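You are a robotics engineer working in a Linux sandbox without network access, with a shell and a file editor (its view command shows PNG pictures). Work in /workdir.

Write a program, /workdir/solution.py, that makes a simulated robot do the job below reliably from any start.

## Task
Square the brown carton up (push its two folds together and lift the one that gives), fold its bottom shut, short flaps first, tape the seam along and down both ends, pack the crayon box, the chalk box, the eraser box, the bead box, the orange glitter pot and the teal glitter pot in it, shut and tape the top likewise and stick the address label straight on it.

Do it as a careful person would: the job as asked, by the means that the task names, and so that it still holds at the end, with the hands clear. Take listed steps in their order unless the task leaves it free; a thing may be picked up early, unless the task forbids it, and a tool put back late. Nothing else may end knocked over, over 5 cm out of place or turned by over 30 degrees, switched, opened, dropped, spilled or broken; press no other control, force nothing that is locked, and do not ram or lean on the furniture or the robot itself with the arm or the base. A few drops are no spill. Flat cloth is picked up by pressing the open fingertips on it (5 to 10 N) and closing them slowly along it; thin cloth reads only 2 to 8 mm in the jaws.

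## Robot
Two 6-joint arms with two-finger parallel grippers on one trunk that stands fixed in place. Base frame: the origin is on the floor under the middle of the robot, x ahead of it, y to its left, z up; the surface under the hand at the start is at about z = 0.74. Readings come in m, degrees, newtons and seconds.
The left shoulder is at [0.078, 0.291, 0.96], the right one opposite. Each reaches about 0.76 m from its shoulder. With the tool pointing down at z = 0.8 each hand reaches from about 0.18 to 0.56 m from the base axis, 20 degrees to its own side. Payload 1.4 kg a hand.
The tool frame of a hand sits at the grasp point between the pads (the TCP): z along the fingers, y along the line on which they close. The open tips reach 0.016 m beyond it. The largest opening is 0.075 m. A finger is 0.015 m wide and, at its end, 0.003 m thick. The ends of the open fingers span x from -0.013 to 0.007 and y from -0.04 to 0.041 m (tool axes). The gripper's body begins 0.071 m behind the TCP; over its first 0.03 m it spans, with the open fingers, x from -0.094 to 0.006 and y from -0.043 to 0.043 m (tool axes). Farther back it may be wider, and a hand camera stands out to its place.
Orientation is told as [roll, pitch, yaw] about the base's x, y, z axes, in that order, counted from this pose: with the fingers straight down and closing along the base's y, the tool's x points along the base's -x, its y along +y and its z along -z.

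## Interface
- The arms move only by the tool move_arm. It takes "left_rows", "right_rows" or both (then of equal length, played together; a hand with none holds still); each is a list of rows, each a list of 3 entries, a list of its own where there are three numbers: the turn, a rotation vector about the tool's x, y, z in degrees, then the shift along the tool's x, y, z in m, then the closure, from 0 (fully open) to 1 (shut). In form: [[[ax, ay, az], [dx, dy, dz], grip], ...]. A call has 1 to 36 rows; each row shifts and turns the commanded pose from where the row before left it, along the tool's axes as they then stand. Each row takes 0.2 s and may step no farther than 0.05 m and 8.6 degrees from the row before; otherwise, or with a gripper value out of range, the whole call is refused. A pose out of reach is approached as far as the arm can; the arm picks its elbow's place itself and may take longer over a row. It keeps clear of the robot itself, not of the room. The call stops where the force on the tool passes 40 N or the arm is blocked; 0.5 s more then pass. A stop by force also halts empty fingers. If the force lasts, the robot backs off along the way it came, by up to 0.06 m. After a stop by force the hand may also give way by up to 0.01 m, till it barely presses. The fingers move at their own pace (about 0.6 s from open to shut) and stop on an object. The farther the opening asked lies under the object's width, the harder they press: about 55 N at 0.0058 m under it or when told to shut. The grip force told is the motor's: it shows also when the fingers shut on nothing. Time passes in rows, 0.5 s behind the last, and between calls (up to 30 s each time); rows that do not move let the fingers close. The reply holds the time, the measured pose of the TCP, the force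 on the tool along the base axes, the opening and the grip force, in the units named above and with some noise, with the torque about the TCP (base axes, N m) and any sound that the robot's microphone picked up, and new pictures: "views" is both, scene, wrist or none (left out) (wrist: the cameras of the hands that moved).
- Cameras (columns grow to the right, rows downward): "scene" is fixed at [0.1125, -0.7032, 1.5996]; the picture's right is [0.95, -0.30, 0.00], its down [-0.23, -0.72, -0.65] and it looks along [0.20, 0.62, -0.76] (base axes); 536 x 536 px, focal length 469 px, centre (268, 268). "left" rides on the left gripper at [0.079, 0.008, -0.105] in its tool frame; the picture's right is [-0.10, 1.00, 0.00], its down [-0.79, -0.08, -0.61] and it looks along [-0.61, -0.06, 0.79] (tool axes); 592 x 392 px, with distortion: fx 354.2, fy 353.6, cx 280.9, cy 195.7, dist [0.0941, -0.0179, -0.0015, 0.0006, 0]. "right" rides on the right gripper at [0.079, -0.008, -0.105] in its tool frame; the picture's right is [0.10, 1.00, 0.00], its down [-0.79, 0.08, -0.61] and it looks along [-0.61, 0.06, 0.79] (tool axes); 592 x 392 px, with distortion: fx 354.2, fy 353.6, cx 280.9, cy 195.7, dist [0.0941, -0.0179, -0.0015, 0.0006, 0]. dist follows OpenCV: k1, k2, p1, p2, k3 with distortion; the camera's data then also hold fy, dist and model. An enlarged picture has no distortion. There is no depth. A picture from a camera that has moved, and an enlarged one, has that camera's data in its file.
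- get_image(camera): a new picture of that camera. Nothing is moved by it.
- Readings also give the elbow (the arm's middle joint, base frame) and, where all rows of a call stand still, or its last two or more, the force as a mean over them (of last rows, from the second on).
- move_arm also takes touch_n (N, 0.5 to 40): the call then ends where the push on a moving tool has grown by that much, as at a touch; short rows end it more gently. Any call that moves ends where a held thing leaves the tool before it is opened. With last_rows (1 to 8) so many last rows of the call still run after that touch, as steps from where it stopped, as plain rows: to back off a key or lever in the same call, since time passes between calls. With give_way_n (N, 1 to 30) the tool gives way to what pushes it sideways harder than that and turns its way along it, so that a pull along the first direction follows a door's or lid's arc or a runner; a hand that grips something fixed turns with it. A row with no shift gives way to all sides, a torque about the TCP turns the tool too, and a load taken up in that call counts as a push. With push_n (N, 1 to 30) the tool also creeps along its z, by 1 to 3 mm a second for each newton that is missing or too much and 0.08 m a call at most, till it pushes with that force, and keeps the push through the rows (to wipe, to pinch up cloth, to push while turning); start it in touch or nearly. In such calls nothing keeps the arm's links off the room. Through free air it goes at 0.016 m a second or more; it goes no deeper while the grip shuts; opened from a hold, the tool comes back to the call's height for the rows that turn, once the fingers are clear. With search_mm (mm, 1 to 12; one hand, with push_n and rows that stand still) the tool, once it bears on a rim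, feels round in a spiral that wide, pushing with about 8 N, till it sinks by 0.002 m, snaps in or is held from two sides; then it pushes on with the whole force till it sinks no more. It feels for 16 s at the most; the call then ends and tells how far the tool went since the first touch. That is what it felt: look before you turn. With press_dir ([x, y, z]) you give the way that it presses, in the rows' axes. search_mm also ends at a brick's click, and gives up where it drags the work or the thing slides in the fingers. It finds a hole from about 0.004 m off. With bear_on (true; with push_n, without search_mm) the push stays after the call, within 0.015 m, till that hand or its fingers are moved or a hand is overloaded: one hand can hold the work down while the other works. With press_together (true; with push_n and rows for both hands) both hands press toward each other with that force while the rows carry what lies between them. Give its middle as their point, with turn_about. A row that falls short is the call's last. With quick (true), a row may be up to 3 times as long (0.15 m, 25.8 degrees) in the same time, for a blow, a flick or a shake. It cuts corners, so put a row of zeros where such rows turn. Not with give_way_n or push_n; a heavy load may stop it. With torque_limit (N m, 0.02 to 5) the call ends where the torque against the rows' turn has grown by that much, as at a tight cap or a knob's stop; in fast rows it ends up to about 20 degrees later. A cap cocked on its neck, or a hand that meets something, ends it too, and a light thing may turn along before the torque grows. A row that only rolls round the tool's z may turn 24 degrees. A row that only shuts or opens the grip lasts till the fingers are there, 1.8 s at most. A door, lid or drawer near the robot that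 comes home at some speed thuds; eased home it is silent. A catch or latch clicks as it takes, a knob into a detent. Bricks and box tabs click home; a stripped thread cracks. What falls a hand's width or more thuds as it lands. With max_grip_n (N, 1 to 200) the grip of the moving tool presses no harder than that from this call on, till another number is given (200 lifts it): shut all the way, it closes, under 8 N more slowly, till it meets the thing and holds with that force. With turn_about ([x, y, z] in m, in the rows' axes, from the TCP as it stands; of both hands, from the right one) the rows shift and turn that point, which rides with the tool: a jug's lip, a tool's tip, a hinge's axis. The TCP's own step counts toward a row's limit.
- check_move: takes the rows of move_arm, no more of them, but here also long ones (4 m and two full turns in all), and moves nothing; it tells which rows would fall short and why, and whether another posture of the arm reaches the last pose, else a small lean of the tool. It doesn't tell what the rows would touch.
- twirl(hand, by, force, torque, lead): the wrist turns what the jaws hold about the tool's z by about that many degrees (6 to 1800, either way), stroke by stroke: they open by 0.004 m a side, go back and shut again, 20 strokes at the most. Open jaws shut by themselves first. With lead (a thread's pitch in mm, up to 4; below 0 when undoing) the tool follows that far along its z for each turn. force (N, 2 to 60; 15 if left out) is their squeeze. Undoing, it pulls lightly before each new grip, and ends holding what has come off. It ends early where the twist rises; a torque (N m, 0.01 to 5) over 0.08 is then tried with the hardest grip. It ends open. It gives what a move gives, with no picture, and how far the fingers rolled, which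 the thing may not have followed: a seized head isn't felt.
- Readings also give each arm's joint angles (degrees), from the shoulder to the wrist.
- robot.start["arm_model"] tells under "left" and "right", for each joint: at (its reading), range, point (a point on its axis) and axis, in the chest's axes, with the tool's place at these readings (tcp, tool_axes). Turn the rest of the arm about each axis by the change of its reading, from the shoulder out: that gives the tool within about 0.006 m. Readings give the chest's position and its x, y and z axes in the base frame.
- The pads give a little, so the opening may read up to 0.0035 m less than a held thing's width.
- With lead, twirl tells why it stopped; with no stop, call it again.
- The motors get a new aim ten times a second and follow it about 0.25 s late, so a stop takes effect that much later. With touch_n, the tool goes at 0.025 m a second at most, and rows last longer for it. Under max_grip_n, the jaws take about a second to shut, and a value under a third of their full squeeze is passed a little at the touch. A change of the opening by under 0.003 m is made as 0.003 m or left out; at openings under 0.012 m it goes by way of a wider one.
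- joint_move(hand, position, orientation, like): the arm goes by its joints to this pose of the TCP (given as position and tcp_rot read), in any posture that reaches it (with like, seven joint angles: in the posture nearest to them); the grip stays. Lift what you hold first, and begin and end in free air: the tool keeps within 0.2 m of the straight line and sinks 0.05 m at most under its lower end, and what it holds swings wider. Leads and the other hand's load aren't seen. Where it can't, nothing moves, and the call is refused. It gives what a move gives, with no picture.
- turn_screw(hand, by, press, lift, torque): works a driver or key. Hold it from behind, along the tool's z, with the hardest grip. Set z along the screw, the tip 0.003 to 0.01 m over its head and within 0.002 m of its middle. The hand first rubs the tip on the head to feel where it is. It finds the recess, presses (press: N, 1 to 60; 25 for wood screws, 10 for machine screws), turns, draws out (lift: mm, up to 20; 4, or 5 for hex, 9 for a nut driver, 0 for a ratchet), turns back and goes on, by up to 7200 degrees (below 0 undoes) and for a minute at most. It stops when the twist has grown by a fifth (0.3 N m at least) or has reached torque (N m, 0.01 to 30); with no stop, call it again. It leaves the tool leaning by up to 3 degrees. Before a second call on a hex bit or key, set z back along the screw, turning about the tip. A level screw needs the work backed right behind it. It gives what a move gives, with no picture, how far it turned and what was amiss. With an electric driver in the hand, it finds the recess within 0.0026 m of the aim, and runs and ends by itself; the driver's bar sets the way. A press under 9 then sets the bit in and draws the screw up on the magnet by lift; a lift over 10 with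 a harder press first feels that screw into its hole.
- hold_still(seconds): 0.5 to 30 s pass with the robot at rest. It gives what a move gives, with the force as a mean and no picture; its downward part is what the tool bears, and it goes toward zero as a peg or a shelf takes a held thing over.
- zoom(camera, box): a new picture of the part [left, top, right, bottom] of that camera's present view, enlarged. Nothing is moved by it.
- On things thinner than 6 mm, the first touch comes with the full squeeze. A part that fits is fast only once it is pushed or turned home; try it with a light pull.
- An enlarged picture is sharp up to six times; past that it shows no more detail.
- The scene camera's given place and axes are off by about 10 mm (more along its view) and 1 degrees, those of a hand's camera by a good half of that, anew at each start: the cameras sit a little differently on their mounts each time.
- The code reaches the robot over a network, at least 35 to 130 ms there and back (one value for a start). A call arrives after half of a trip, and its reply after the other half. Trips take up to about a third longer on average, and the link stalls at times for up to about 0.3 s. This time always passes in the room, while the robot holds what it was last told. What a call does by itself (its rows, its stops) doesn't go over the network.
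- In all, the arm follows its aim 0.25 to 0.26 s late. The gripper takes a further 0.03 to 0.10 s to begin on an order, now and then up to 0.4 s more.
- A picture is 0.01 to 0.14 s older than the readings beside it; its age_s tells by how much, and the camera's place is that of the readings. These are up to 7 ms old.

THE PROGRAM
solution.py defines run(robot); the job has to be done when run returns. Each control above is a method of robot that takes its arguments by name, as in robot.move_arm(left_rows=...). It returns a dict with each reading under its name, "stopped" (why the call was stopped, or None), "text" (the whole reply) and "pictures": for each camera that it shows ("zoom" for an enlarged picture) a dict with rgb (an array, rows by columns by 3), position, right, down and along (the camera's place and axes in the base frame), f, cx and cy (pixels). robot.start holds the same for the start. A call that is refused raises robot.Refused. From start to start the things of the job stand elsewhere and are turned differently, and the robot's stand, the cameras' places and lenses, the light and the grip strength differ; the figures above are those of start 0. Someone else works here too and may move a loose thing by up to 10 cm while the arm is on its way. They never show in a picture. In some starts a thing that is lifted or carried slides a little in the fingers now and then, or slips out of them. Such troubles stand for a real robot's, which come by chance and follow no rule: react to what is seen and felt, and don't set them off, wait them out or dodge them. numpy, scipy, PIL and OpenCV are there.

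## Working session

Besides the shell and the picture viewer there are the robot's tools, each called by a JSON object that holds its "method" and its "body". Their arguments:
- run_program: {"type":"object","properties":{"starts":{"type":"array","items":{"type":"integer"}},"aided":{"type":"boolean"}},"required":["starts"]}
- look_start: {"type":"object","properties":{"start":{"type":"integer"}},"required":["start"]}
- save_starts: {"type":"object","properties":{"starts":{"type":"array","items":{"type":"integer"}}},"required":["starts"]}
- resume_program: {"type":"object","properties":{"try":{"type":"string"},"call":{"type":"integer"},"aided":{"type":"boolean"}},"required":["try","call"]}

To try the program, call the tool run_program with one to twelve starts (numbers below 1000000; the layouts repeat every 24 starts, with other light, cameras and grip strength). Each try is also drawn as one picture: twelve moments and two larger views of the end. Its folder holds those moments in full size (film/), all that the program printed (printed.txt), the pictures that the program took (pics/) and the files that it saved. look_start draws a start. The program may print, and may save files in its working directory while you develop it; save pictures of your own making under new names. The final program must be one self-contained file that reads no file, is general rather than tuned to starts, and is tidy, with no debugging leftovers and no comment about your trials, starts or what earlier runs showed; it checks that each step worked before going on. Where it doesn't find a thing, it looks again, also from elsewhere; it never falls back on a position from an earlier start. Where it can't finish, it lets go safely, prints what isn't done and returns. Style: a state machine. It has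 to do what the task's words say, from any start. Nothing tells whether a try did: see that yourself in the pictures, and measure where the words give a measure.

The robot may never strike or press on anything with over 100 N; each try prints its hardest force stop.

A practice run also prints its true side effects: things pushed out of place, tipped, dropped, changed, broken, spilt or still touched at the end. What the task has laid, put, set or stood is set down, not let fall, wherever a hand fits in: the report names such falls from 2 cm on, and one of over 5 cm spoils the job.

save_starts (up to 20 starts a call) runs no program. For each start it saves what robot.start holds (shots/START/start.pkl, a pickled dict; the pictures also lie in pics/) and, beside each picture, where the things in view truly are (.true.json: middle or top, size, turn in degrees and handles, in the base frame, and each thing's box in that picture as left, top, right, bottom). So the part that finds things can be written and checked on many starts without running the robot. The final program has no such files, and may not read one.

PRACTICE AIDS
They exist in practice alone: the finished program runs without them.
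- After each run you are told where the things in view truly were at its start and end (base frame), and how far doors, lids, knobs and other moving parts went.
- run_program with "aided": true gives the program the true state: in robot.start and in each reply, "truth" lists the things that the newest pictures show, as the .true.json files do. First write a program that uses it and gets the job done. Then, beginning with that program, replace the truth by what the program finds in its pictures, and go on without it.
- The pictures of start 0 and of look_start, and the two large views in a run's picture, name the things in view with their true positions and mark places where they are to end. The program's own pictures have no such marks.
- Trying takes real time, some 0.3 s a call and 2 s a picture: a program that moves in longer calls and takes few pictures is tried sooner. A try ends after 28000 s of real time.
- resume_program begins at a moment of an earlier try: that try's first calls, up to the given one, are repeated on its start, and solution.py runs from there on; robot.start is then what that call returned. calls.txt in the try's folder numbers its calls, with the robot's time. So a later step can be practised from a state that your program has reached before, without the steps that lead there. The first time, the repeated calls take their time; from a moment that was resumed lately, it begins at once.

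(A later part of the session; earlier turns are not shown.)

```bash
cd /workdir && cat src/d_body.py
```

```text
# ---------------------------------------------------------------- moving and looking

STAND = block(BASE, (-.16, -.44, .5), (.16, .44, .935))
MAST = block(BASE, (-.16, -.05, .8), (-.03, .05, 1.7))
CLUTTER = block(BASE, (.15, -1, .5), (1.2, 1, .80))
PARK = {"left": Pose(vec(.24, .56, .95), rot(Z, 40) @ DOWN), "right": Pose(vec(.13, -.6, .95), rot(Z, -62) @ DOWN)}
TABLE_TOP = block(BASE, (.15, -1, .5), (1.2, 1, TABLE))
HAND_ROOM, ELBOW_ROOM, FREE_AIR = .025, .018, .022
FREE = np.zeros(3)
SIGHT = unit(vec(0, -.15, 1))
ATTITUDES = np.array([pointing(toward, tilt, roll) for toward in range(-120, 121, 20) for tilt in (12, 24, 36, 48, 60, 72)
                      for roll in range(-180, 180, 30)])


def crowding(rooms, enough=18):
    """The cost of the poses on a way (last axis) that have less than enough room."""
    return (np.maximum(enough - rooms, 0) ** 2).sum(-1)


def smoothest(rooms, costs=0.0):
    """One attitude for each row of rooms, with room in each and little turning between them."""
    turns = np.degrees(np.arccos(np.clip((np.einsum("aij,bij->ab", ATTITUDES, ATTITUDES) - 1) / 2, -1, 1)))
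    total, choices = 30 * ATTITUDES[:, 2, 2], []
    for cost in crowding(rooms[:, :, None]) + costs:
        steps = total + .04 * turns ** 2
        choices.append(steps.argmin(1))
        total = steps.min(1) + cost
    chosen = [total.argmin()]
    for choice in choices[:0:-1]:
        chosen.insert(0, choice[chosen[0]])
    log("  attitudes", ints([r[c] for r, c in zip(rooms, chosen)]), ints(100 * ATTITUDES[chosen[0], :, 2]), ints(100 * ATTITUDES[chosen[-1], :, 2]))
    return ATTITUDES[chosen]


class Body:
    """Both arms and the cameras, worked in true coordinates."""

    def __init__(self, robot):
        self.robot = robot
        self.arms = {hand: Arm(hand, robot.start) for hand in HANDS}
        self.left, self.right = self.arms["left"], self.arms["right"]
        self.scene = Camera(robot.start["pictures"]["scene"])
        self.scene_error = BASE
        self.gains = {name: np.ones(3) for name in HANDS + ("scene",)}
        self.things = {}
        self.random = np.random.default_rng(1)

    def read(self, reply):
        for arm in self.arms.values():
            arm.read(reply)
        return reply

    def other(self, hand):
        return self.right if hand == "left" else self.left

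    def play(self, paths, **options):
        """Run rows of (motor angles, grip, force) for one or both hands.

        Each joint is told a little more than wanted, to make up for its friction."""
        count = max(len(path) for path in paths.values())
        commands = {hand: [] for hand in paths}
        for hand, path in paths.items():
            arm = self.arms[hand]
            aim, lead = arm.aim, arm.lead
            for q, grip, force in list(path) + [path[-1]] * (count - len(path)):
                pushed = np.clip(lead + 4 * (q - aim), np.minimum(lead, -FRICTION), np.maximum(lead, FRICTION))
                aim, lead, bias = q, pushed, arm.bias_for(q, force)
                p, R, _, _ = chain(hand, np.clip(aim + lead + bias, LIMITS[:, 0] + .5, LIMITS[:, 1] - .5))
                commands[hand].append((Pose(p[0], R[0]), grip, aim, lead, bias, force))
        steps, origins = {hand: [] for hand in paths}, []
        for k in range(count):
            spans = {hand: (commands[hand][k - 1][0] if k else self.arms[hand].sent, commands[hand][k][0])
                     for hand in paths}
            parts = int(max(max(norm(b.p - a.p) / .0495, norm(rotvec(a.R.T @ b.R)) / 8.5)
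                            for a, b in spans.values())) + 1
            origins += [k] * parts
            for hand, (a, b) in spans.items():
                steps[hand] += [(a.toward(b, (n + 1) / parts),) + commands[hand][k][1:] for n in range(parts)]
        for first in range(0, len(origins), 36):
            stopped = self.send({hand: rows[first:first + 36] for hand, rows in steps.items()}, options)
            if stopped:
                harmless = re.search(r"row (\d+).*(the held thing left|short by 0\.00)", stopped)
                if not harmless or any(self.arms[hand].held and self.arms[hand].width < .01 for hand in paths):
                    raise Trouble(stopped[:100])
                done = origins[min(first + int(harmless[1]), len(origins)) - 1] + ("short" in harmless[2])
                if done < count:
                    self.play({hand: path[min(done, len(path) - 1):] for hand, path in paths.items()}, **options)
                return

    def send(self, steps, options):
        """One call of the robot; gives the reason if it ended early."""
        arguments = dict(options)
        for hand, rows in steps.items():
            arm = self.arms[hand]
            arguments[hand + "_rows"] = []
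            for pose, arm.grip, arm.aim, arm.lead, arm.bias, arm.force in rows:
                step = arm.sent.inverse() @ pose
                arguments[hand + "_rows"].append([rotvec(step.R).tolist(), step.p.tolist(), float(arm.grip)])
                arm.sent = pose
        reply = self.read(self.robot.move_arm(**arguments))
        stopped = reply["stopped"] or next((line for line in reply["text"].splitlines() if "out of reach" in line), None)
        if stopped:
            self.left.astray = self.right.astray = True
            for hand in steps:
                arm = self.arms[hand]
                arm.sent, arm.aim, arm.force = read_pose(reply, hand), arm.q, np.zeros(3)
                arm.lead = arm.bias = np.zeros(6)
        return stopped

    def move(self, left=None, right=None, speed=.15, spin=35, **options):
        """Take the hands through poses in straight lines, in step with each other.

        An entry is a pose, a grip, a force to press with, or a tuple of these."""
        ways = {hand: way if isinstance(way, list) else [way]
                for hand, way in (("left", left), ("right", right)) if way is not None}
        paths = {hand: [] for hand in ways}
        now = {hand: [self.arms[hand].aimed, self.arms[hand].grip, self.arms[hand].force] for hand in ways}
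        for k in range(max(len(way) for way in ways.values())):
            goals = {hand: list(now[hand]) for hand in ways}
            for hand, way in ways.items():
                entry = way[min(k, len(way) - 1)]
                for part in entry if type(entry) is tuple else [entry]:
                    goals[hand][0 if isinstance(part, Pose) else 1 + np.ndim(part)] = part
            rows = int(max(max(norm(goals[hand][0].p - now[hand][0].p) / speed,
                               norm(rotvec(now[hand][0].R.T @ goals[hand][0].R)) / spin,
                               norm(goals[hand][2] - now[hand][2]) / 12)
                           for hand in ways) * 5 - 1e-3) + 1
            for hand, (goal, grip, force) in goals.items():
                start, _, before = now[hand]
                paths[hand] += [(start.toward(goal, part), grip, before + part * (force - before))
                                for part in np.arange(1, rows + 1) / rows]
            now = goals
        self.play({hand: list(self.arms[hand].in_joints(path)) for hand, path in paths.items()}, **options)

    def settle(self, *hands, within=.0015, tries=3):
        """In free air, work off what friction and load have left of the way."""
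        for _ in range(tries):
            paths = {}
            for arm in (self.arms[hand] for hand in hands):
                pose, aimed = arm.pose, arm.aimed
                if norm(pose.p - aimed.p) + .002 * norm(rotvec(pose.R.T @ aimed.R)) > within + .001:
                    short = arm.aim - arm.q + WIND_UP * arm.strain
                    way = np.sign(short)
                    enough = np.maximum(way * arm.lead + np.abs(short), np.minimum(
                        .85 * FRICTION, way * arm.strain + 1.7 * FRICTION))
                    arm.lead = np.where(np.abs(short) > .12, way * np.minimum(enough, 4 + arm.weight), arm.lead)
                    paths[arm.hand] = [(arm.aim, arm.grip, arm.force)] * 2
            if not paths:
                return
            self.play(paths)

    def bear(self, hand, way, along=vec(1, 1, 1)):
        """Go through (pose, force) steps against something that yields, pressing harder where the hand lags along these axes."""
        more = np.zeros(3)
        for pose, force in way:
            self.move(**{hand: (pose, force + more)}, speed=.06)
            more = more + .7 * along * self.arms[hand].wanting; arms("bear", [hand])
            more *= min(1, 5 / (norm(more) + 1e-9))

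    def drag(self, lefts, rights, force):
        """Press a thing on the table with both hands and lead it through poses, pulling harder where they lag."""
        pulls = np.zeros((2, 3))
        for poses in [*zip(lefts, rights), (lefts[-1], rights[-1])]:
            self.move(*((pose, pull - force * Z) for pose, pull in zip(poses, pulls)), speed=.05, spin=20); arms("drag")
            pulls = (pulls + .5 * vec(self.left.wanting, self.right.wanting) * vec(1, 1, 0)).clip(-3, 3)

    def clamp(self, lefts, rights, force):
        """Lead a thing between the two hands' fingertips through poses, as long as it stays between them.

        They press along the line between them as it is at each step, or else the soft arms would skew."""
        span = norm(lefts[0] @ TIP - rights[0] @ TIP)
        for left, right in zip([lefts[0], *lefts], [rights[0], *rights]):
            axis = unit(self.left.tip - self.right.tip)
            self.move((left, -force * axis), (right, force * axis), speed=.05, spin=20); arms("clamp")
            if norm(self.left.tip - self.right.tip) < span - .022:
                return

    def shut(self, hand, force=200):
        """Close the jaws with at most this force, and wait until they are at rest."""
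        for _ in range(4):
            before = self.arms[hand].width
            self.move(**{hand: [1] * 3}, max_grip_n=force)
            if before - self.arms[hand].width < .001:
                return

    def wait(self, seconds):
        self.read(self.robot.hold_still(seconds=seconds))

    def clearance(self, hand, q, obstacles, partner=None, width=None, touched=()):
        """For each row of motor angles, the least distance of the arm and its load from things.

        Only the fingertips may meet what is `touched`; `partner` is the other arm's motor angles."""
        middles, radii = self.arms[hand].balls(q, width)
        gaps = [(distance_to(box, middles) - radii).min(1) for box in obstacles]
        gaps += [np.delete(distance_to(box, middles) - radii, TIP_BALLS, 1).min(1) + .004 for box in touched]
        slim = np.minimum(radii[4:], .022)
        gaps += [(distance_to(box, middles[:, 4:]) - slim).min(1) for box in (STAND, MAST)]
        own = np.linalg.norm(middles[:, 9:, None] - middles[:, None, :3], axis=-1)
        gaps.append((own - radii[9:, None] - radii[:3]).min((1, 2)) - .04)
        if partner is not None:
            theirs, their_radii = self.other(hand).balls(partner)
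            apart = np.linalg.norm(middles[:, :, None] - theirs[0], axis=-1)
            mine, other = (size + ELBOW_ROOM * (np.arange(len(size)) < 6) for size in (radii, their_radii))
            gaps.append((apart - mine[:, None] - other).min((1, 2)) - HAND_ROOM)
        return np.min(gaps, 0)

    def ease(self, hand, poses, obstacles=(), **more):
        """For a stack of poses: the room at each, in degrees or millimetres, whichever is less."""
        q = self.arms[hand].angles(poses)
        room = room_in_joints(q)
        hopeful = room > -5
        if hopeful.any():
            room[hopeful] = np.minimum(room[hopeful], 1000 * self.clearance(hand, q[hopeful], obstacles, **more) + 5)
        return room

    def easiest(self, hand, ways, obstacles=(), **more):
        """For ways of equally many poses: the least room on each."""
        poses = stack([pose for way in ways for pose in way])
        return self.ease(hand, poses, obstacles, **more).reshape(len(ways), -1).min(1)

    def rooms(self, hand, points, obstacles, touched):
        """The room for shut fingertips at each point (rows) in each attitude; `touched` has a list for each point."""
        return np.array([self.ease(hand, tip_at(point, ATTITUDES), obstacles, width=0, touched=there)
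                         for point, there in zip(points, touched)])

    def attitude(self, hand, points, obstacles, touched, partners, enough=18):
        """The tool axes with the most room for shut fingertips at these points, wherever the other arm is."""
        rooms = self.rooms(hand, points, obstacles, touched)
        chosen = np.argsort(-np.min(rooms, 0))[:250]
        rooms = [room[chosen] for room in rooms] + [
            self.ease(hand, tip_at(point, ATTITUDES[chosen]), width=0, partner=q) for q in partners for point in points[1:]]
        best = np.argmin(crowding(np.transpose(rooms), enough) + 30 * ATTITUDES[chosen, 2, 2])
        log("  attitude", hand, ints(np.array(rooms)[:, best]), ints(100 * ATTITUDES[chosen[best], :, 2]))
        return ATTITUDES[chosen[best]]

    @property
    def outlines(self):
        """What a hand in free air keeps away from."""
        return [CLUTTER, *(getattr(thing, "hull", thing) for thing in self.things.values())]

    @property
    def surroundings(self):
        """All things but the carton."""
        return [thing for name, thing in self.things.items() if name != "carton"]

    @property
    def solids(self):
        """The same in detail, for a hand that is in among it."""
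        return [TABLE_TOP, *(part for thing in self.things.values() for part in getattr(thing, "panels", [thing]))]

    def way_out(self, hand, q, width=None):
        """Motor angles of a short straight way from these angles into free air."""
        arm, more = self.arms[hand], dict(partner=self.other(hand).q, width=width)
        if self.clearance(hand, q[None], self.outlines, **more)[0] > FREE_AIR:
            return q[None]
        pose, count = arm.pose_at(q), 1500
        mix, scatter, length = self.random.uniform((0, 0, .015), (1, 1, .2), (count, 3)).T[:, :, None]
        shift = length * unit(mix * Z - (1 - mix) * pose.R[:, 2] + .5 * scatter * self.random.normal(size=(count, 3)))
        turn = 2.5 * length * scatter * self.random.normal(size=(count, 3))

        def angles(chosen, parts):
            R = Rotation.from_rotvec((turn[chosen, None] * parts[:, None] ** 2).reshape(-1, 3)).as_matrix()
            tips = pose @ TIP + (shift[chosen, None] * parts[:, None]).reshape(-1, 3)
            return arm.angles(tip_at(tips, R @ pose.R))

        least_room = min(3.0, room_in_joints(q))
        ends = angles(np.arange(count), np.ones(1))
        lack = np.maximum(FREE_AIR - self.clearance(hand, ends, self.outlines, **more),
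                          .01 * (least_room - room_in_joints(ends))).clip(0)
        cost = length[:, 0] + .1 * np.linalg.norm(turn, axis=1) + 20 * lack
        chosen, parts = np.argsort(cost)[:160], np.linspace(0, 1, 11)
        ways = angles(chosen, parts)
        gaps = self.clearance(hand, ways, self.solids, **more).reshape(len(chosen), -1)
        wanted = np.minimum(.015, gaps[:, :1] + .25 * length[chosen] * parts)
        lack = np.maximum(wanted - gaps, .01 * (least_room - room_in_joints(ways).reshape(gaps.shape))).max(1)
        best = np.argmin(cost[chosen] + 20 * lack)
        if lack[best] > .004 or cost[chosen[best]] > .25: log("way_out", hand, "lack %.3f cost %.2f start %.3f" % (lack[best], cost[chosen[best]], gaps[0, 0]))
        return ways.reshape(len(chosen), -1, 6)[best]

    def route(self, hand, start, goal, width=None):
        """Motor angles of a way through free air: straight, or by one or two stops."""
        more = dict(obstacles=self.outlines, partner=self.other(hand).q, width=width)
        ends = np.array([start, goal])
        at_ends = self.clearance(hand, ends, **more) - .003
        room = min(3.0, *room_in_joints(ends))

        def shortfall(stops):
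            q = np.vstack([np.linspace(a, b, int(np.abs(b - a).max() / 2.5) + 2) for a, b in zip(stops, stops[1:])])
            wanted = np.minimum(.03, (at_ends + .0007 * np.abs(q[:, None] - ends).max(-1)).min(1))
            return max((wanted - self.clearance(hand, q, **more)).max(), .01 * (room - room_in_joints(q).min()))

        ways = [[start, goal]]
        for k in range(400):
            spread = vec(20, 22, 22, 25, 18, 10) * (.2 + k / 200)
            parts = [self.random.uniform(.15, .85)] if k % 2 else [.15, .85]
            lifted = spread * (self.random.normal(size=6) - vec(0, .7, .2, .3, 0, 0))
            ways.append([start] + [start + part * (goal - start) + lifted
                                   + .4 * spread * self.random.normal(size=6) for part in parts] + [goal])
        ways.sort(key=lambda stops: sum(norm((b - a) * vec(2, 2, 2, 1, 1, .5)) for a, b in zip(stops, stops[1:])))
        best, least = None, np.inf
        for k in range(1200):
            stops = ways[k] if k < len(ways) else [start, *(
                stop + 5 * self.random.normal(size=6) for stop in (best if len(best) > 2 else ways[1])[1:-1]), goal]
            lack = shortfall(stops)
            if lack < least:
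                best, least = stops, lack
            if least <= .00001 * k:
                return best
        raise Trouble(f"no free way for the {hand} arm")

    def leave(self, hand):
        """Draw the hand out from among things."""
        self.follow(hand, [(self.way_out(hand, self.arms[hand].aim), .45, self.arms[hand].grip)])

    def regain(self, hand):
        """Rows are steps from the commanded pose, which is only roughly known after a stop. So name it outright."""
        arm = self.arms[hand]
        self.leave(hand)
        turn = Rotation.from_matrix(arm.sent.R @ DOWN).as_euler("xyz", degrees=True)
        with suppress(self.robot.Refused):
            reply = self.robot.joint_move(hand=hand, position=arm.sent.p.tolist(), orientation=turn.tolist(), like=arm.joints)
            arm.astray = bool(self.read(reply)["stopped"])

    def travel(self, hand, pose, grip=None, pace=1.0):
        """Go to a pose through free air, round whatever is in the way."""
        arm = self.arms[hand]
        if arm.astray:
            self.regain(hand)
        goal = arm.angles(pose)
        if room_in_joints(goal) < -3:
            raise Trouble(f"the {hand} arm cannot reach")
        width = None if grip is None else WIDEST * (1 - grip)
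        out, into = self.way_out(hand, arm.aim), self.way_out(hand, goal, width)[::-1]
        across = self.route(hand, out[-1], into[0], None if grip is None else max(width, arm.width))
        grip = arm.grip if grip is None else grip
        self.follow(hand, [(out, .45, arm.grip), (np.array(across), pace, grip), (into, .45, grip)])

    def follow(self, hand, legs):
        """Run legs of (stops, pace, grip), straight in the motors' angles from stop to stop."""
        path = []
        for stops, pace, grip in legs:
            if len(stops) < 2:
                continue
            q = np.vstack([np.linspace(a, b, 12, endpoint=False) for a, b in zip(stops, stops[1:])] + [stops[-1]])
            p, R, _, _ = chain(hand, q)
            turns = Rotation.from_matrix(R[:-1].transpose(0, 2, 1) @ R[1:]).magnitude()
            rows = np.max([np.linalg.norm(np.diff(p, axis=0), axis=1) / .042, np.degrees(turns) / 7.5,
                           np.abs(np.diff(q, axis=0)).max(1) / 11], 0) / pace
            rows = np.r_[0, np.cumsum(rows)]
            times = np.r_[np.linspace(0, rows[-1], int(rows[-1]) + 2)[1:], rows[-1]]
            path += [(vec(*(np.interp(t, rows, joint) for joint in q.T)), grip, FREE) for t in times]
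        if path:
            self.play({hand: path})

    def approach(self, hand, pose, grip=None, back=.05):
        """Travel to where a straight run along the fingers leads to the pose."""
        self.travel(hand, drawn_back(pose, back), grip)
        self.settle(hand)

    def park(self, *hands):
        for hand in hands:
            if norm(self.arms[hand].aimed.p - PARK[hand].p) > .03:
                self.travel(hand, PARK[hand])

    def eye(self, hand):
        """The true pose of a hand's camera in the tool's axes."""
        arm = self.arms[hand]
        return Pose(arm.mount.p + arm.errors[16:19], from_rotvec(arm.errors[19:22]) @ arm.mount.R)

    def picture(self, name, box=None):
        """A picture, or an enlarged part of one, in the table's usual colours and with the camera's true pose."""
        if box is None:
            camera = Camera(self.robot.get_image(camera=name)["pictures"][name])
        else:
            camera = Camera(self.robot.zoom(camera=name, box=[int(side) for side in box])["pictures"]["zoom"])
        gains = colour_gains(camera.rgb)
        if gains is not None:
            self.gains[name] = gains
        camera.rgb = camera.rgb * self.gains[name].astype(np.float32)
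        camera.pose = self.scene_error @ camera.pose if name == "scene" else self.arms[name].pose @ self.eye(name)
        for arm in self.arms.values():
            middles, radii = arm.balls(arm.q[None])
            camera.hide(middles[0], radii)
        return camera

    def look(self, around, size=.25):
        """The scene camera's picture, enlarged round a point."""
        seen = self.scene.placed(self.scene_error @ self.scene.pose)
        rows, columns = seen.clear.shape
        half = min(seen.f[0] * size / norm(around - seen.pose.p), rows / 2 - 1)
        u, v = np.clip(seen.project(around), half, vec(columns, rows) - half - 1)
        return self.picture("scene", (u - half, v - half, u + half, v + half))

    def overview(self):
        """The scene camera's whole picture at twice its size, pieced together from four."""
        v, u = (side // 2 for side in self.scene.clear.shape)
        pieces = [[self.picture("scene", (left, top, left + u, top + v)) for left in (0, u)] for top in (0, v)]
        camera = pieces[0][0]
        camera.rgb, camera.clear = (np.vstack([np.hstack([getattr(piece, part) for piece in row]) for row in pieces])
                                    for part in ("rgb", "clear"))
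        return camera

    def viewpoint(self, hand, target, distance, R):
        """The tool pose with these axes whose camera has the target over the fingertips."""
        return Pose(target - R @ (self.eye(hand) @ (distance * SIGHT)), R)

    def lookout(self, hand, target, distance, side=Z):
        """The tool pose from which a hand's camera sees a target, from as near to one side as the arm easily gets."""
        arm, poses = self.arms[hand], self.viewpoint(hand, target, distance, ATTITUDES)
        rooms = self.ease(hand, poses, self.outlines, partner=self.other(hand).q)
        best = np.argmin(crowding(rooms[:, None], 28) + 300 * ATTITUDES @ self.eye(hand).R @ SIGHT @ unit(side)
                         + .15 * np.abs(arm.angles(poses) - arm.aim).sum(1))
        return Pose(poses.p[best], poses.R[best])

    def view(self, hand, target, distance=.28, side=Z):
        self.travel(hand, self.lookout(hand, target, distance, side), 0)
        self.wait(.5)
        return self.picture(hand)

    @property
    def idle(self):
        """The hands that neither hold nor press anything."""
        return [hand for hand, arm in self.arms.items() if arm.held is None and not arm.pinching and not arm.force.any()]

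    def unblock(self, points):
        """Park the idle hands that hide some of these points from the scene camera."""
        eye = self.scene.pose.p
        for hand in self.idle:
            middles, radii = self.arms[hand].balls(self.arms[hand].q[None])
            if (np.linalg.norm(np.cross(unit(points - eye)[:, None], middles[0] - eye), axis=-1) < radii).any(1).mean() > .08:
                self.park(hand)
```

```bash
cd /workdir; cat src/f_carton.py
```

```text
# ---------------------------------------------------------------- the opened carton

LONG, SHORT, FLAP, SKIN = .2135, .1535, .075, .0018
NEAR, FAR, RIGHT, LEFT = range(4)
HINGE_HEIGHT = (.0425, .0425, .0465, .0465)
HALF_WIDTH = (SHORT / 2, SHORT / 2, LONG / 2, LONG / 2)
SLIT = .0035


class Carton(namedtuple("Carton", "pose corner upper lower")):
    """The carton about its middle: x along the long walls, z toward the flaps being worked on.

    `corner` is the angle between its walls. `upper` and `lower` hold the angles of the flaps at the
    two ends (0 open, 90 shut), named as they stand for taping: the short ones NEAR and FAR, then
    the long ones RIGHT and LEFT."""

    def hinge(self, side, end=1):
        """A flap's hinge: x points into the carton, z along the open flap."""
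        across = SHORT / 2 * vec(cos(self.corner), sin(self.corner), 0)
        place, yaw = [(-LONG / 2 * X, self.corner - 90), (LONG / 2 * X, self.corner + 90),
                      (-across, 90), (across, -90)][side]
        turn = rot(Z, yaw) if end > 0 else rot(Z, yaw) @ rot(X, 180)
        return self.pose @ Pose(place + end * HINGE_HEIGHT[side] * Z, turn)

    def flap_frame(self, side, end=1, angle=None):
        angle = (self.upper if end > 0 else self.lower)[side] if angle is None else angle
        return self.hinge(side, end) @ Pose(np.zeros(3), rot(Y, angle))

    def flap(self, side, end=1, angle=None):
        half = HALF_WIDTH[side] - SLIT
        return block(self.flap_frame(side, end, angle), (-SKIN, -half, 0), (SKIN, half, FLAP))

    def flaps_up(self, but):
        """The upper flaps that still stand, but for one."""
        return [self.flap(side) for side in range(4) if side != but and self.upper[side] < 80]

    def wall(self, side):
        half = HALF_WIDTH[side]
        return block(self.hinge(side), (-SKIN, -half, -2 * HINGE_HEIGHT[side]), (SKIN, half, 0))

    @property
    def walls(self):
        return [self.wall(side) for side in range(4)]

    @property
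    def panels(self):
        return self.walls + [self.flap(side, end) for end in (1, -1) for side in range(4)]

    @property
    def hull(self):
        """The smallest box along its own axes that holds it."""
        points = self.pose.local(np.vstack([corners_of(panel) for panel in self.panels]))
        return block(self.pose, points.min(0), points.max(0))

    def on_flap(self, side, angle, radius=.055, along=0.0):
        """Where a fingertip is when it bears on the outside of an upper flap."""
        return self.flap_frame(side, 1, angle) @ vec(-.004, along, radius)

    def folded(self, sides, angle):
        return self._replace(upper=tuple(angle if side in sides else was for side, was in enumerate(self.upper)))


OPEN, SHUT = (0.0,) * 4, (90.0,) * 4


def standing(x, y, yaw, corner=90.0, upper=OPEN, lower=OPEN):
    """The carton standing on its lower flaps, open or shut."""
    height = HINGE_HEIGHT[LEFT] + (FLAP if lower == OPEN else SKIN)
    return Carton(level(x, y, TABLE + height, yaw), corner, upper, lower)
```

```bash
cd /workdir && cat dev/r.sh dev/s.sh dev/m.sh dev/y1.py dev/y3.py dev/b.sh; cat dev/devlib.py; ls runs/129_start33 | head -60
```

```text
#!/bin/bash
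# dev/r.sh RUNDIR [from-call [to-call]] : short log
cd /workdir/runs/$1; python3 /workdir/dev/short.py log.txt | grep -v "heard: rip" | cut -c1-${W:-175} | awk -v a=${2:-0} -v b=${3:-99999} '{ if (match($0, /#[0-9]+/)) c=substr($0,RSTART+1,RLENGTH-1)+0; if (c>=a && c<=b) print }'
#!/bin/bash
# dev/s.sh RUNNUMBER : states and troubles of all starts of a run
cd /workdir/runs; for d in $1_*; do echo "--- $d: $(grep '^== ' $d/log.txt | awk '{printf "%s%s ", $2, $3}' | sed 's/find_carton#0 calibrate#12 //')"; grep -h "TROUBLE\|^end\|Error\|tape seen" $d/log.txt | sed 's/(the readings are from//' | cut -c1-200; grep -h '!!' $d/log.txt | grep -v "heard: rip\|heard: snap" | cut -c1-130; done
#!/bin/bash
# dev/m.sh RUNDIR cols scale globs... : montage into tmp/m.png
cd /workdir/runs/$1; c=$2; s=$3; shift; shift; shift
f=$(for g in "$@"; do ls s*$g*.jpg; done | sort -u); rm -f /workdir/tmp/m.png; python3 /workdir/dev/mont.py /workdir/tmp/m.png $c $s $f
SNAPS = True
def experiment(job, body):
    drive(job, (), 2)
SNAPS = True
def experiment(job, body):
    drive(job, {'fold': ('turn',), 'centre': ('turn',), 'tape': ('turn',), 'stand_up': ('fold',)}[job.state], 0)
#!/bin/bash
# usage: dev/b.sh experiment.py [RUNDIR/CALL ...] ; builds solution.py with the dev harness and these checkpoints (chosen by the clock)
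cd /workdir; cat src/*.py > tmp/lib.py; cat src/*.py dev/devlib.py "$1" > solution.py; shift
echo "RESUME = {}" >> solution.py
for c in "$@"; do d=runs/${c%/*}; n=${c#*/}; f=$(ls -t $d/ck_$(printf %04d $n)_* | tail -1); t=$(awk -v n=$n '$1==n{print $2}' $d/calls.txt)
echo "RESUME[$t] = '$(base64 -w0 $f)'" >> solution.py; echo "resume: $f at $t"; done
python3 -m py_compile solution.py

# ======== development harness
import base64, pickle, time, traceback, zlib, inspect
np.set_printoptions(precision=3, suppress=True, linewidth=220)
LOG = open('log.txt', 'w')
TROUBLES = []
def log(*a):
    if a and isinstance(a[0], str) and a[0] == 'TROUBLE':
        TROUBLES.append(a); arms('trouble'); snap('trouble', None if 'carton' in SPY.job.body.things else vec(.45, 0, .8), .35)
    print(*a, file=LOG, flush=True)
def where(e):
    return '@' + '>'.join('%s:%d' % (f.name, f.lineno) for f in traceback.extract_tb(e.__traceback__)[1:]) if isinstance(e, Trouble) else traceback.format_exc()
RESUME = None
class Spy:
    def __init__(self, robot, calls=0):
        self._r = robot; self.start = robot.start; self.Refused = robot.Refused; self.calls = calls; self.truth = {}; self.clock = robot.start.get('clock', 0); self.job = None; self.verbose = False; self.last = robot.start
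        self.note(robot.start)
    def note(self, r):
        self.clock = r.get('clock', self.clock)
        for t in r.get('truth') or []:
            self.truth[t['name']] = dict(t, call=self.calls)
        if 'left_position' in r: self.last = r
    def __getattr__(self, name):
        f = getattr(self._r, name)
        def call(**k):
            r = f(**k); self.calls += 1; self.note(r)
            extra = [l for l in r['text'].split('\n') if name not in ('zoom', 'get_image') and not l.startswith(('left_', 'right_', 'chest', 'clock', 'left joints allow', 'right joints allow', 'truth', 'stops so far'))]
            if r['stopped'] or extra: log('  #%d t%.0f %s !!' % (self.calls, self.clock, name), r['stopped'] or '', ' ; '.join(extra)[:300])
            return r
        return call
SPY = None
def arms(tag='', hands=HANDS):
    b = SPY.job.body
    log('#%d t%.0f %s' % (SPY.calls, SPY.clock, tag), ' | '.join('%s %s e%s r%s f%s w%.0f F%.0f L%s' % (h[0], ints(1000 * b.arms[h].tip), ints(1000 * (b.arms[h].tip - b.arms[h].aimed @ TIP)), ints(rotvec(b.arms[h].pose.R @ b.arms[h].aimed.R.T)), ints(b.arms[h].felt), 1000*b.arms[h].width, norm(SPY.last[h+'_wrist_force']), ints(10*b.arms[h].lead[1:4])) for h in hands))
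def ints(v):
    return '(' + ','.join('%d' % round(x) for x in v) + ')'
def carton_truth():
    s = ''; T = SPY.truth
    for n, t in sorted(T.items(), key=lambda kv: kv[0].split()[::-1]):
        if n.startswith('brown carton') and 'now' in t and t['call'] >= SPY.calls - 1:
            w = n.split()[2:]; k = w[1][0]
            if k == 'w' or abs(t['now']) > 4: s += ' %s%s:%.0f' % (dict(back='K', front='F', left='L', right='R')[w[0]], k, t['now'])
    b = T.get('brown carton inside')
    return s + (' in %s %s' % (ints(1000 * vec(*b['top'])), b.get('yaw')) if b and b['call'] >= SPY.calls - 1 else '')
def keep(c, tag='', parts=(), points=()):
    im = np.clip(c.rgb, 0, 255).astype(np.uint8)[..., ::-1].copy()
    for part in parts: cv2.polylines(im, [cv2.convexHull(np.rint(16 * np.clip(c.project(part), -2000, 3000)).astype(np.int32))], True, (255, 0, 255), 1, cv2.LINE_AA, 4)
    cv2.imwrite('s%04d_%s.jpg' % (SPY.calls, str(tag).replace(' ', '_')), im, [1, 88])
def dump(cam, tag, **more):
    d = dict(rgb=cv2.imencode('.jpg', np.clip(cam.rgb, 0, 255).astype(np.uint8), [1, 96])[1], p=cam.pose.p, R=cam.pose.R, f=cam.f, c=cam.c, dist=cam.dist, call=SPY.calls, truth=SPY.truth,
             q={h: (a.q, a.errors, a.width) for h, a in SPY.job.body.arms.items()}, **{k: pack(v) for k, v in more.items()})
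    pickle.dump(d, open('d%04d_%s.pkl' % (SPY.calls, str(tag).replace(' ', '_')), 'wb'))
def true_place(name):
    t = SPY.truth.get({'gun': 'red tape gun', 'feeder': 'address label', 'card': 'leaflet'}.get(name, name))
    if not t or 'yaw' not in t: return None, ''
    P = level(*t['centre'][:2], TABLE, t['yaw'] + (90 if name in ('feeder', 'card') else 0))
    return (P @ level(-.0965, 0, 0, 0) if name == 'card' else P), ('' if t['call'] >= SPY.calls - 2 else ' old') + (' tilt %s' % t['tilt'] if t.get('tilt', 0) > 5 and name != 'card' else '')
def seen(name, fit, cameras, guess=None, doubt=None):
    if name == 'flat':
        return log('   #%d flat' % SPY.calls, ints(1000 * fit.p[:2]), round(fit.yaw, 1))
    q = 'o%.2f c%.2f s%.2f' % fit[1:]; F = fit.found
    if name == 'carton':
        log('   #%d carton' % SPY.calls, *(() if F is None else (ints(1000 * F.pose.p), round(F.pose.yaw), 'th%.0f' % F.corner, ints(F.upper))), q, '|', carton_truth())
        for k, c in enumerate(cameras): keep(c, SPY.job.state + str(k), [] if F is None else panel_corners(F)); dump(c, SPY.job.state + str(k), guess=guess, doubt=doubt, found=F)
        return
    if name == 'label':
        for c in cameras: keep(c, 'label_fit', [] if F is None else [brick((*-LABEL / 2, 0), (*LABEL / 2, 0), F)]); dump(c, 'label_fit', place=guess, found=F)
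        return log('   #%d label' % SPY.calls, *(() if F is None else (ints(1000 * guess.local(F.p)), round(wrap(F.yaw - guess.yaw), 1))), q)
    T, note = true_place(name); e = ''
    if T is not None and F is not None: e = 'err %s %d%s' % (ints(1000 * (F.p - T.p)[:2]), 0 if 'pot' in name else round(wrap(F.yaw - T.yaw, 180 if name in GOODS else 360)), note)
    log('   #%d %s' % (SPY.calls, name), *(() if F is None else (ints(1000 * F.p[:2]), round(F.yaw))), q, e)
    if SPY.job.state not in ('survey', 'find_carton') or name == 'card':
        for k, c in enumerate(cameras):
            keep(c, '%s%d' % (name, k), [] if F is None else [p for l in layers_at(LOOKS[name], F) for p in l]); dump(c, '%s%d' % (name, k), found=F)
def snap(tag='', at=None, size=.26):
    job = SPY.job; C = job.body.things.get('carton')
    c = job.body.look(C.pose.p + .03 * Z if at is None else at, size); log('   #%d %s' % (SPY.calls, tag), true_pose(), carton_truth()); keep(c, tag); return c
def true_pose():
    F = true_frame(None)
    return '' if F is None else 'T%s %d%s' % (ints(1000 * F.p), round(wrap(heading(F.R[:, 1]) - 90, 180)), '' if abs(F.R[2, 2]) > .998 else ' tilt%d' % round(np.degrees(np.arccos(abs(F.R[2, 2])))))
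SNAPS = False
def dbg(t):
    if not SNAPS: return arms(t)
    b = SPY.job.body; C = b.things.get('carton'); c = b.look(C.pose.p + .03 * Z, .26); keep(c, t); F = true_frame(None)
    if F is not None and abs(F.R[2, 2]) > .9: G = level(*F.p, wrap(heading(F.R[:, 1]) - 90 + 38, 180) - 38)
    else: G = BASE
    log('#%d %s' % (SPY.calls, t), ' | '.join('%s %s e%s r%.0f f%s w%.0f' % (h[0], ints(1000 * G.local(a.tip)), ints(1000 * (a.tip - a.aimed @ TIP) @ G.R), norm(rotvec(a.pose.R @ a.aimed.R.T)), ints(a.felt @ G.R), 1000 * a.width) for h, a in b.arms.items() if norm(a.aimed.p - PARK[h].p) > .03), true_pose(), carton_truth())
def fitlog(tag, guess, **doubt):
    c = SPY.job.body.look(guess.pose.p + .03 * Z, .26); f = locate_carton([c], guess, **{**dict(spread=.015, turn=8, shear=10, bend=(8, 15, 8, 8)), **doubt}); F = f.found
    log('   #%d %s' % (SPY.calls, tag), ints(1000 * F.pose.p), round(F.pose.yaw), 'th%.0f' % F.corner, ints(F.upper), 'o%.2f c%.2f s%.2f' % f[1:], '|', carton_truth()); keep(c, tag, panel_corners(F)); return F
def tape_views(job, C):
    body = job.body; dump(body.look(C.pose.p + .04 * Z, .15), 'tape_top', carton=C)
    for h, x in (('left', -1), ('right', 1)):
        c = body.view(h, C.pose @ vec(x * .11, 0, .02), .22, C.pose.R @ vec(x, 0, .5)); keep(c, 'tape_' + h); dump(c, 'tape_' + h, carton=C); body.park(h)
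def inside_view(job):
    C = job.carton
    for n in GOODS:
        t = SPY.truth.get(n)
        if t and PACK[n] not in job.todo and t['call'] >= SPY.calls - 1: log('      ', n, ints(1000 * C.pose.local(t['centre'])), round(wrap(t['yaw'] - C.pose.yaw, 180)), t.get('tilt'))
    if not set(PACK.values()) & set(job.todo):
        c = job.body.view('left', C.pose.p, .3); keep(c, 'inside'); dump(c, 'inside', carton=C)
def label_view(job, A, tag):
    F = A.label if tag == 'taken' else A.place
    c = job.body.look(F.p, .15); keep(c, 'label_' + tag); dump(c, 'label_' + tag, place=F, hold=A.hold); t = SPY.truth.get('address label')
    if t and t['call'] == SPY.calls: log('    label', tag, ints(1000 * F.local(vec(*t['centre']))), 'yaw %.1f' % wrap(t['yaw'] + 90 - F.yaw, 180), 'tilt', t['tilt'])
def pack(o):
    if isinstance(o, tuple) and hasattr(o, '_fields'): return ('__nt__', type(o).__name__, [pack(v) for v in o])
    if isinstance(o, dict): return {k: pack(v) for k, v in o.items()}
    if isinstance(o, list): return [pack(v) for v in o]
    if isinstance(o, tuple): return ('__t__', [pack(v) for v in o])
    if hasattr(o, '__dict__') and type(o).__name__ in globals(): return ('__o__', type(o).__name__, pack({k: v for k, v in o.__dict__.items() if k not in ('robot', 'left', 'right') and not (k == 'body' and type(o).__name__ != 'Job')}))
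    return o
def checkpoint():
    job = SPY.job; job.body.scene.rgb = np.zeros(job.body.scene.rgb.shape, np.uint8)
    open('ck_%04d_%s.pkl' % (SPY.calls, job.state), 'wb').write(zlib.compress(pickle.dumps((SPY.calls, pack(job), SPY.truth))))
    log('== %s #%d t%.0f wall %.0f' % (job.state, SPY.calls, SPY.clock, time.time() - T0))
def unpack_state(o):
    if isinstance(o, dict): return {k: unpack_state(v) for k, v in o.items()}
    if isinstance(o, list): return [unpack_state(v) for v in o]
    if isinstance(o, tuple):
        if o[0] == '__nt__': return globals()[o[1]](*unpack_state(o[2]))
        if o[0] == '__t__': return tuple(unpack_state(o[1]))
        x = object.__new__(globals()[o[1]]); x.__dict__.update(unpack_state(o[2])); return x
    return o
def begin(robot):
    global SPY, T0
    T0 = time.time()
    if RESUME:
        import os; clock = robot.start.get('clock')
        if clock is None: log('no clock', os.getcwd(), list(robot.start), robot.start['text'][:200]); m = re.search(r'clock: ([\d.]+)', robot.start['text']); clock = float(m.group(1)) if m else 0
        calls, packed, truth = pickle.loads(zlib.decompress(base64.b64decode(RESUME[min(RESUME, key=lambda t: abs(t - clock))])))
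        SPY = Spy(robot, calls); job = unpack_state(packed); body = job.eyes.body = job.body; body.robot = SPY; SPY.truth = {**truth, **SPY.truth}
        body.left, body.right = body.arms['left'], body.arms['right']; job.visits = Counter(job.visits)
        for a in body.arms.values(): a.astray = getattr(a, 'astray', False)
        if 'left_position' in robot.start: body.read(robot.start)
    else:
        SPY = Spy(robot); job = Job(SPY)
    SPY.job = job
    return job
def drive(job, until=(), troubles=2):
    n0 = len(TROUBLES)
    seq = Counter()
    while job.state and job.state not in until and len(TROUBLES) - n0 <= troubles:
        key = (job.state, len(job.todo)); seq[key] += 1
        if seq[key] > dict(make_room=9, place_flat=5).get(job.state, 4): print('loop', key); break
        checkpoint(); job.step()
    checkpoint()
def run(robot):
    job = begin(robot)
    try:
        experiment(job, job.body)
    except Exception:
        log(traceback.format_exc()); print('failed:', traceback.format_exc()[-120:])
    log('end #%d t%.0f wall %.0f' % (SPY.calls, SPY.clock, time.time() - T0), job.todo); print('state', job.state, 'todo', len(job.todo))
def true_frame(guess):
    """The carton's true frame (z toward the bottom flaps) from the newest picture's truth."""
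    T = {n[13:]: t for n, t in SPY.truth.items() if n.startswith('brown carton') and t['call'] == SPY.calls and 'centre' in t}
    walls = {'front': (-SHORT / 2 * Y, Y, .0465), 'back': (SHORT / 2 * Y, -Y, .0465), 'left': (-LONG / 2 * X, X, .0425), 'right': (LONG / 2 * X, -X, .0425)}
    a, b = [], []
    for n, t in T.items():
        w = n.split() or ['front', 'wall']; c, inw, h = walls[w[0]]
        if w[1] != 'wall': c = c + (-1 if w[1] == 'top' else 1) * Z * (h + .0375 * cos(t['now'])) + inw * .0375 * sin(t['now'])
        a.append(c); b.append(t['centre'])
    if len(a) < 3: return None
    a, b = np.array(a), np.array(b); R, _ = Rotation.align_vectors(b - b.mean(0), a - a.mean(0)); R = R.as_matrix()
    return Pose(b.mean(0) - R @ a.mean(0), R)
calls.txt
ck_0000_find_carton.pkl
ck_0014_calibrate.pkl
ck_0085_survey.pkl
ck_0090_shift_gun.pkl
ck_0111_make_room.pkl
ck_0133_make_room.pkl
ck_0134_place_flat.pkl
ck_0135_square.pkl
ck_0151_stand_up.pkl
ck_0158_stand_up.pkl
ck_0167_stand_up.pkl
ck_0177_stand_up.pkl
d0014_card0.pkl
d0089_card0.pkl
d0095_gun0.pkl
d0110_gun0.pkl
d0115_eraser_box0.pkl
d0115_eraser_box1.pkl
d0153_stand_up0.pkl
d0159_stand_up0.pkl
d0168_stand_up0.pkl
film
film.png
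log.txt
pics
printed.txt
s0014_card0.jpg
s0089_card0.jpg
s0095_gun0.jpg
s0110_gun0.jpg
s0115_eraser_box0.jpg
s0115_eraser_box1.jpg
s0146_at_105.jpg
s0149_at_134.jpg
s0151_opened.jpg
s0153_stand_up0.jpg
s0154_trouble.jpg
s0159_stand_up0.jpg
s0162_trouble.jpg
s0168_stand_up0.jpg
s0171_trouble.jpg
solution.py
```

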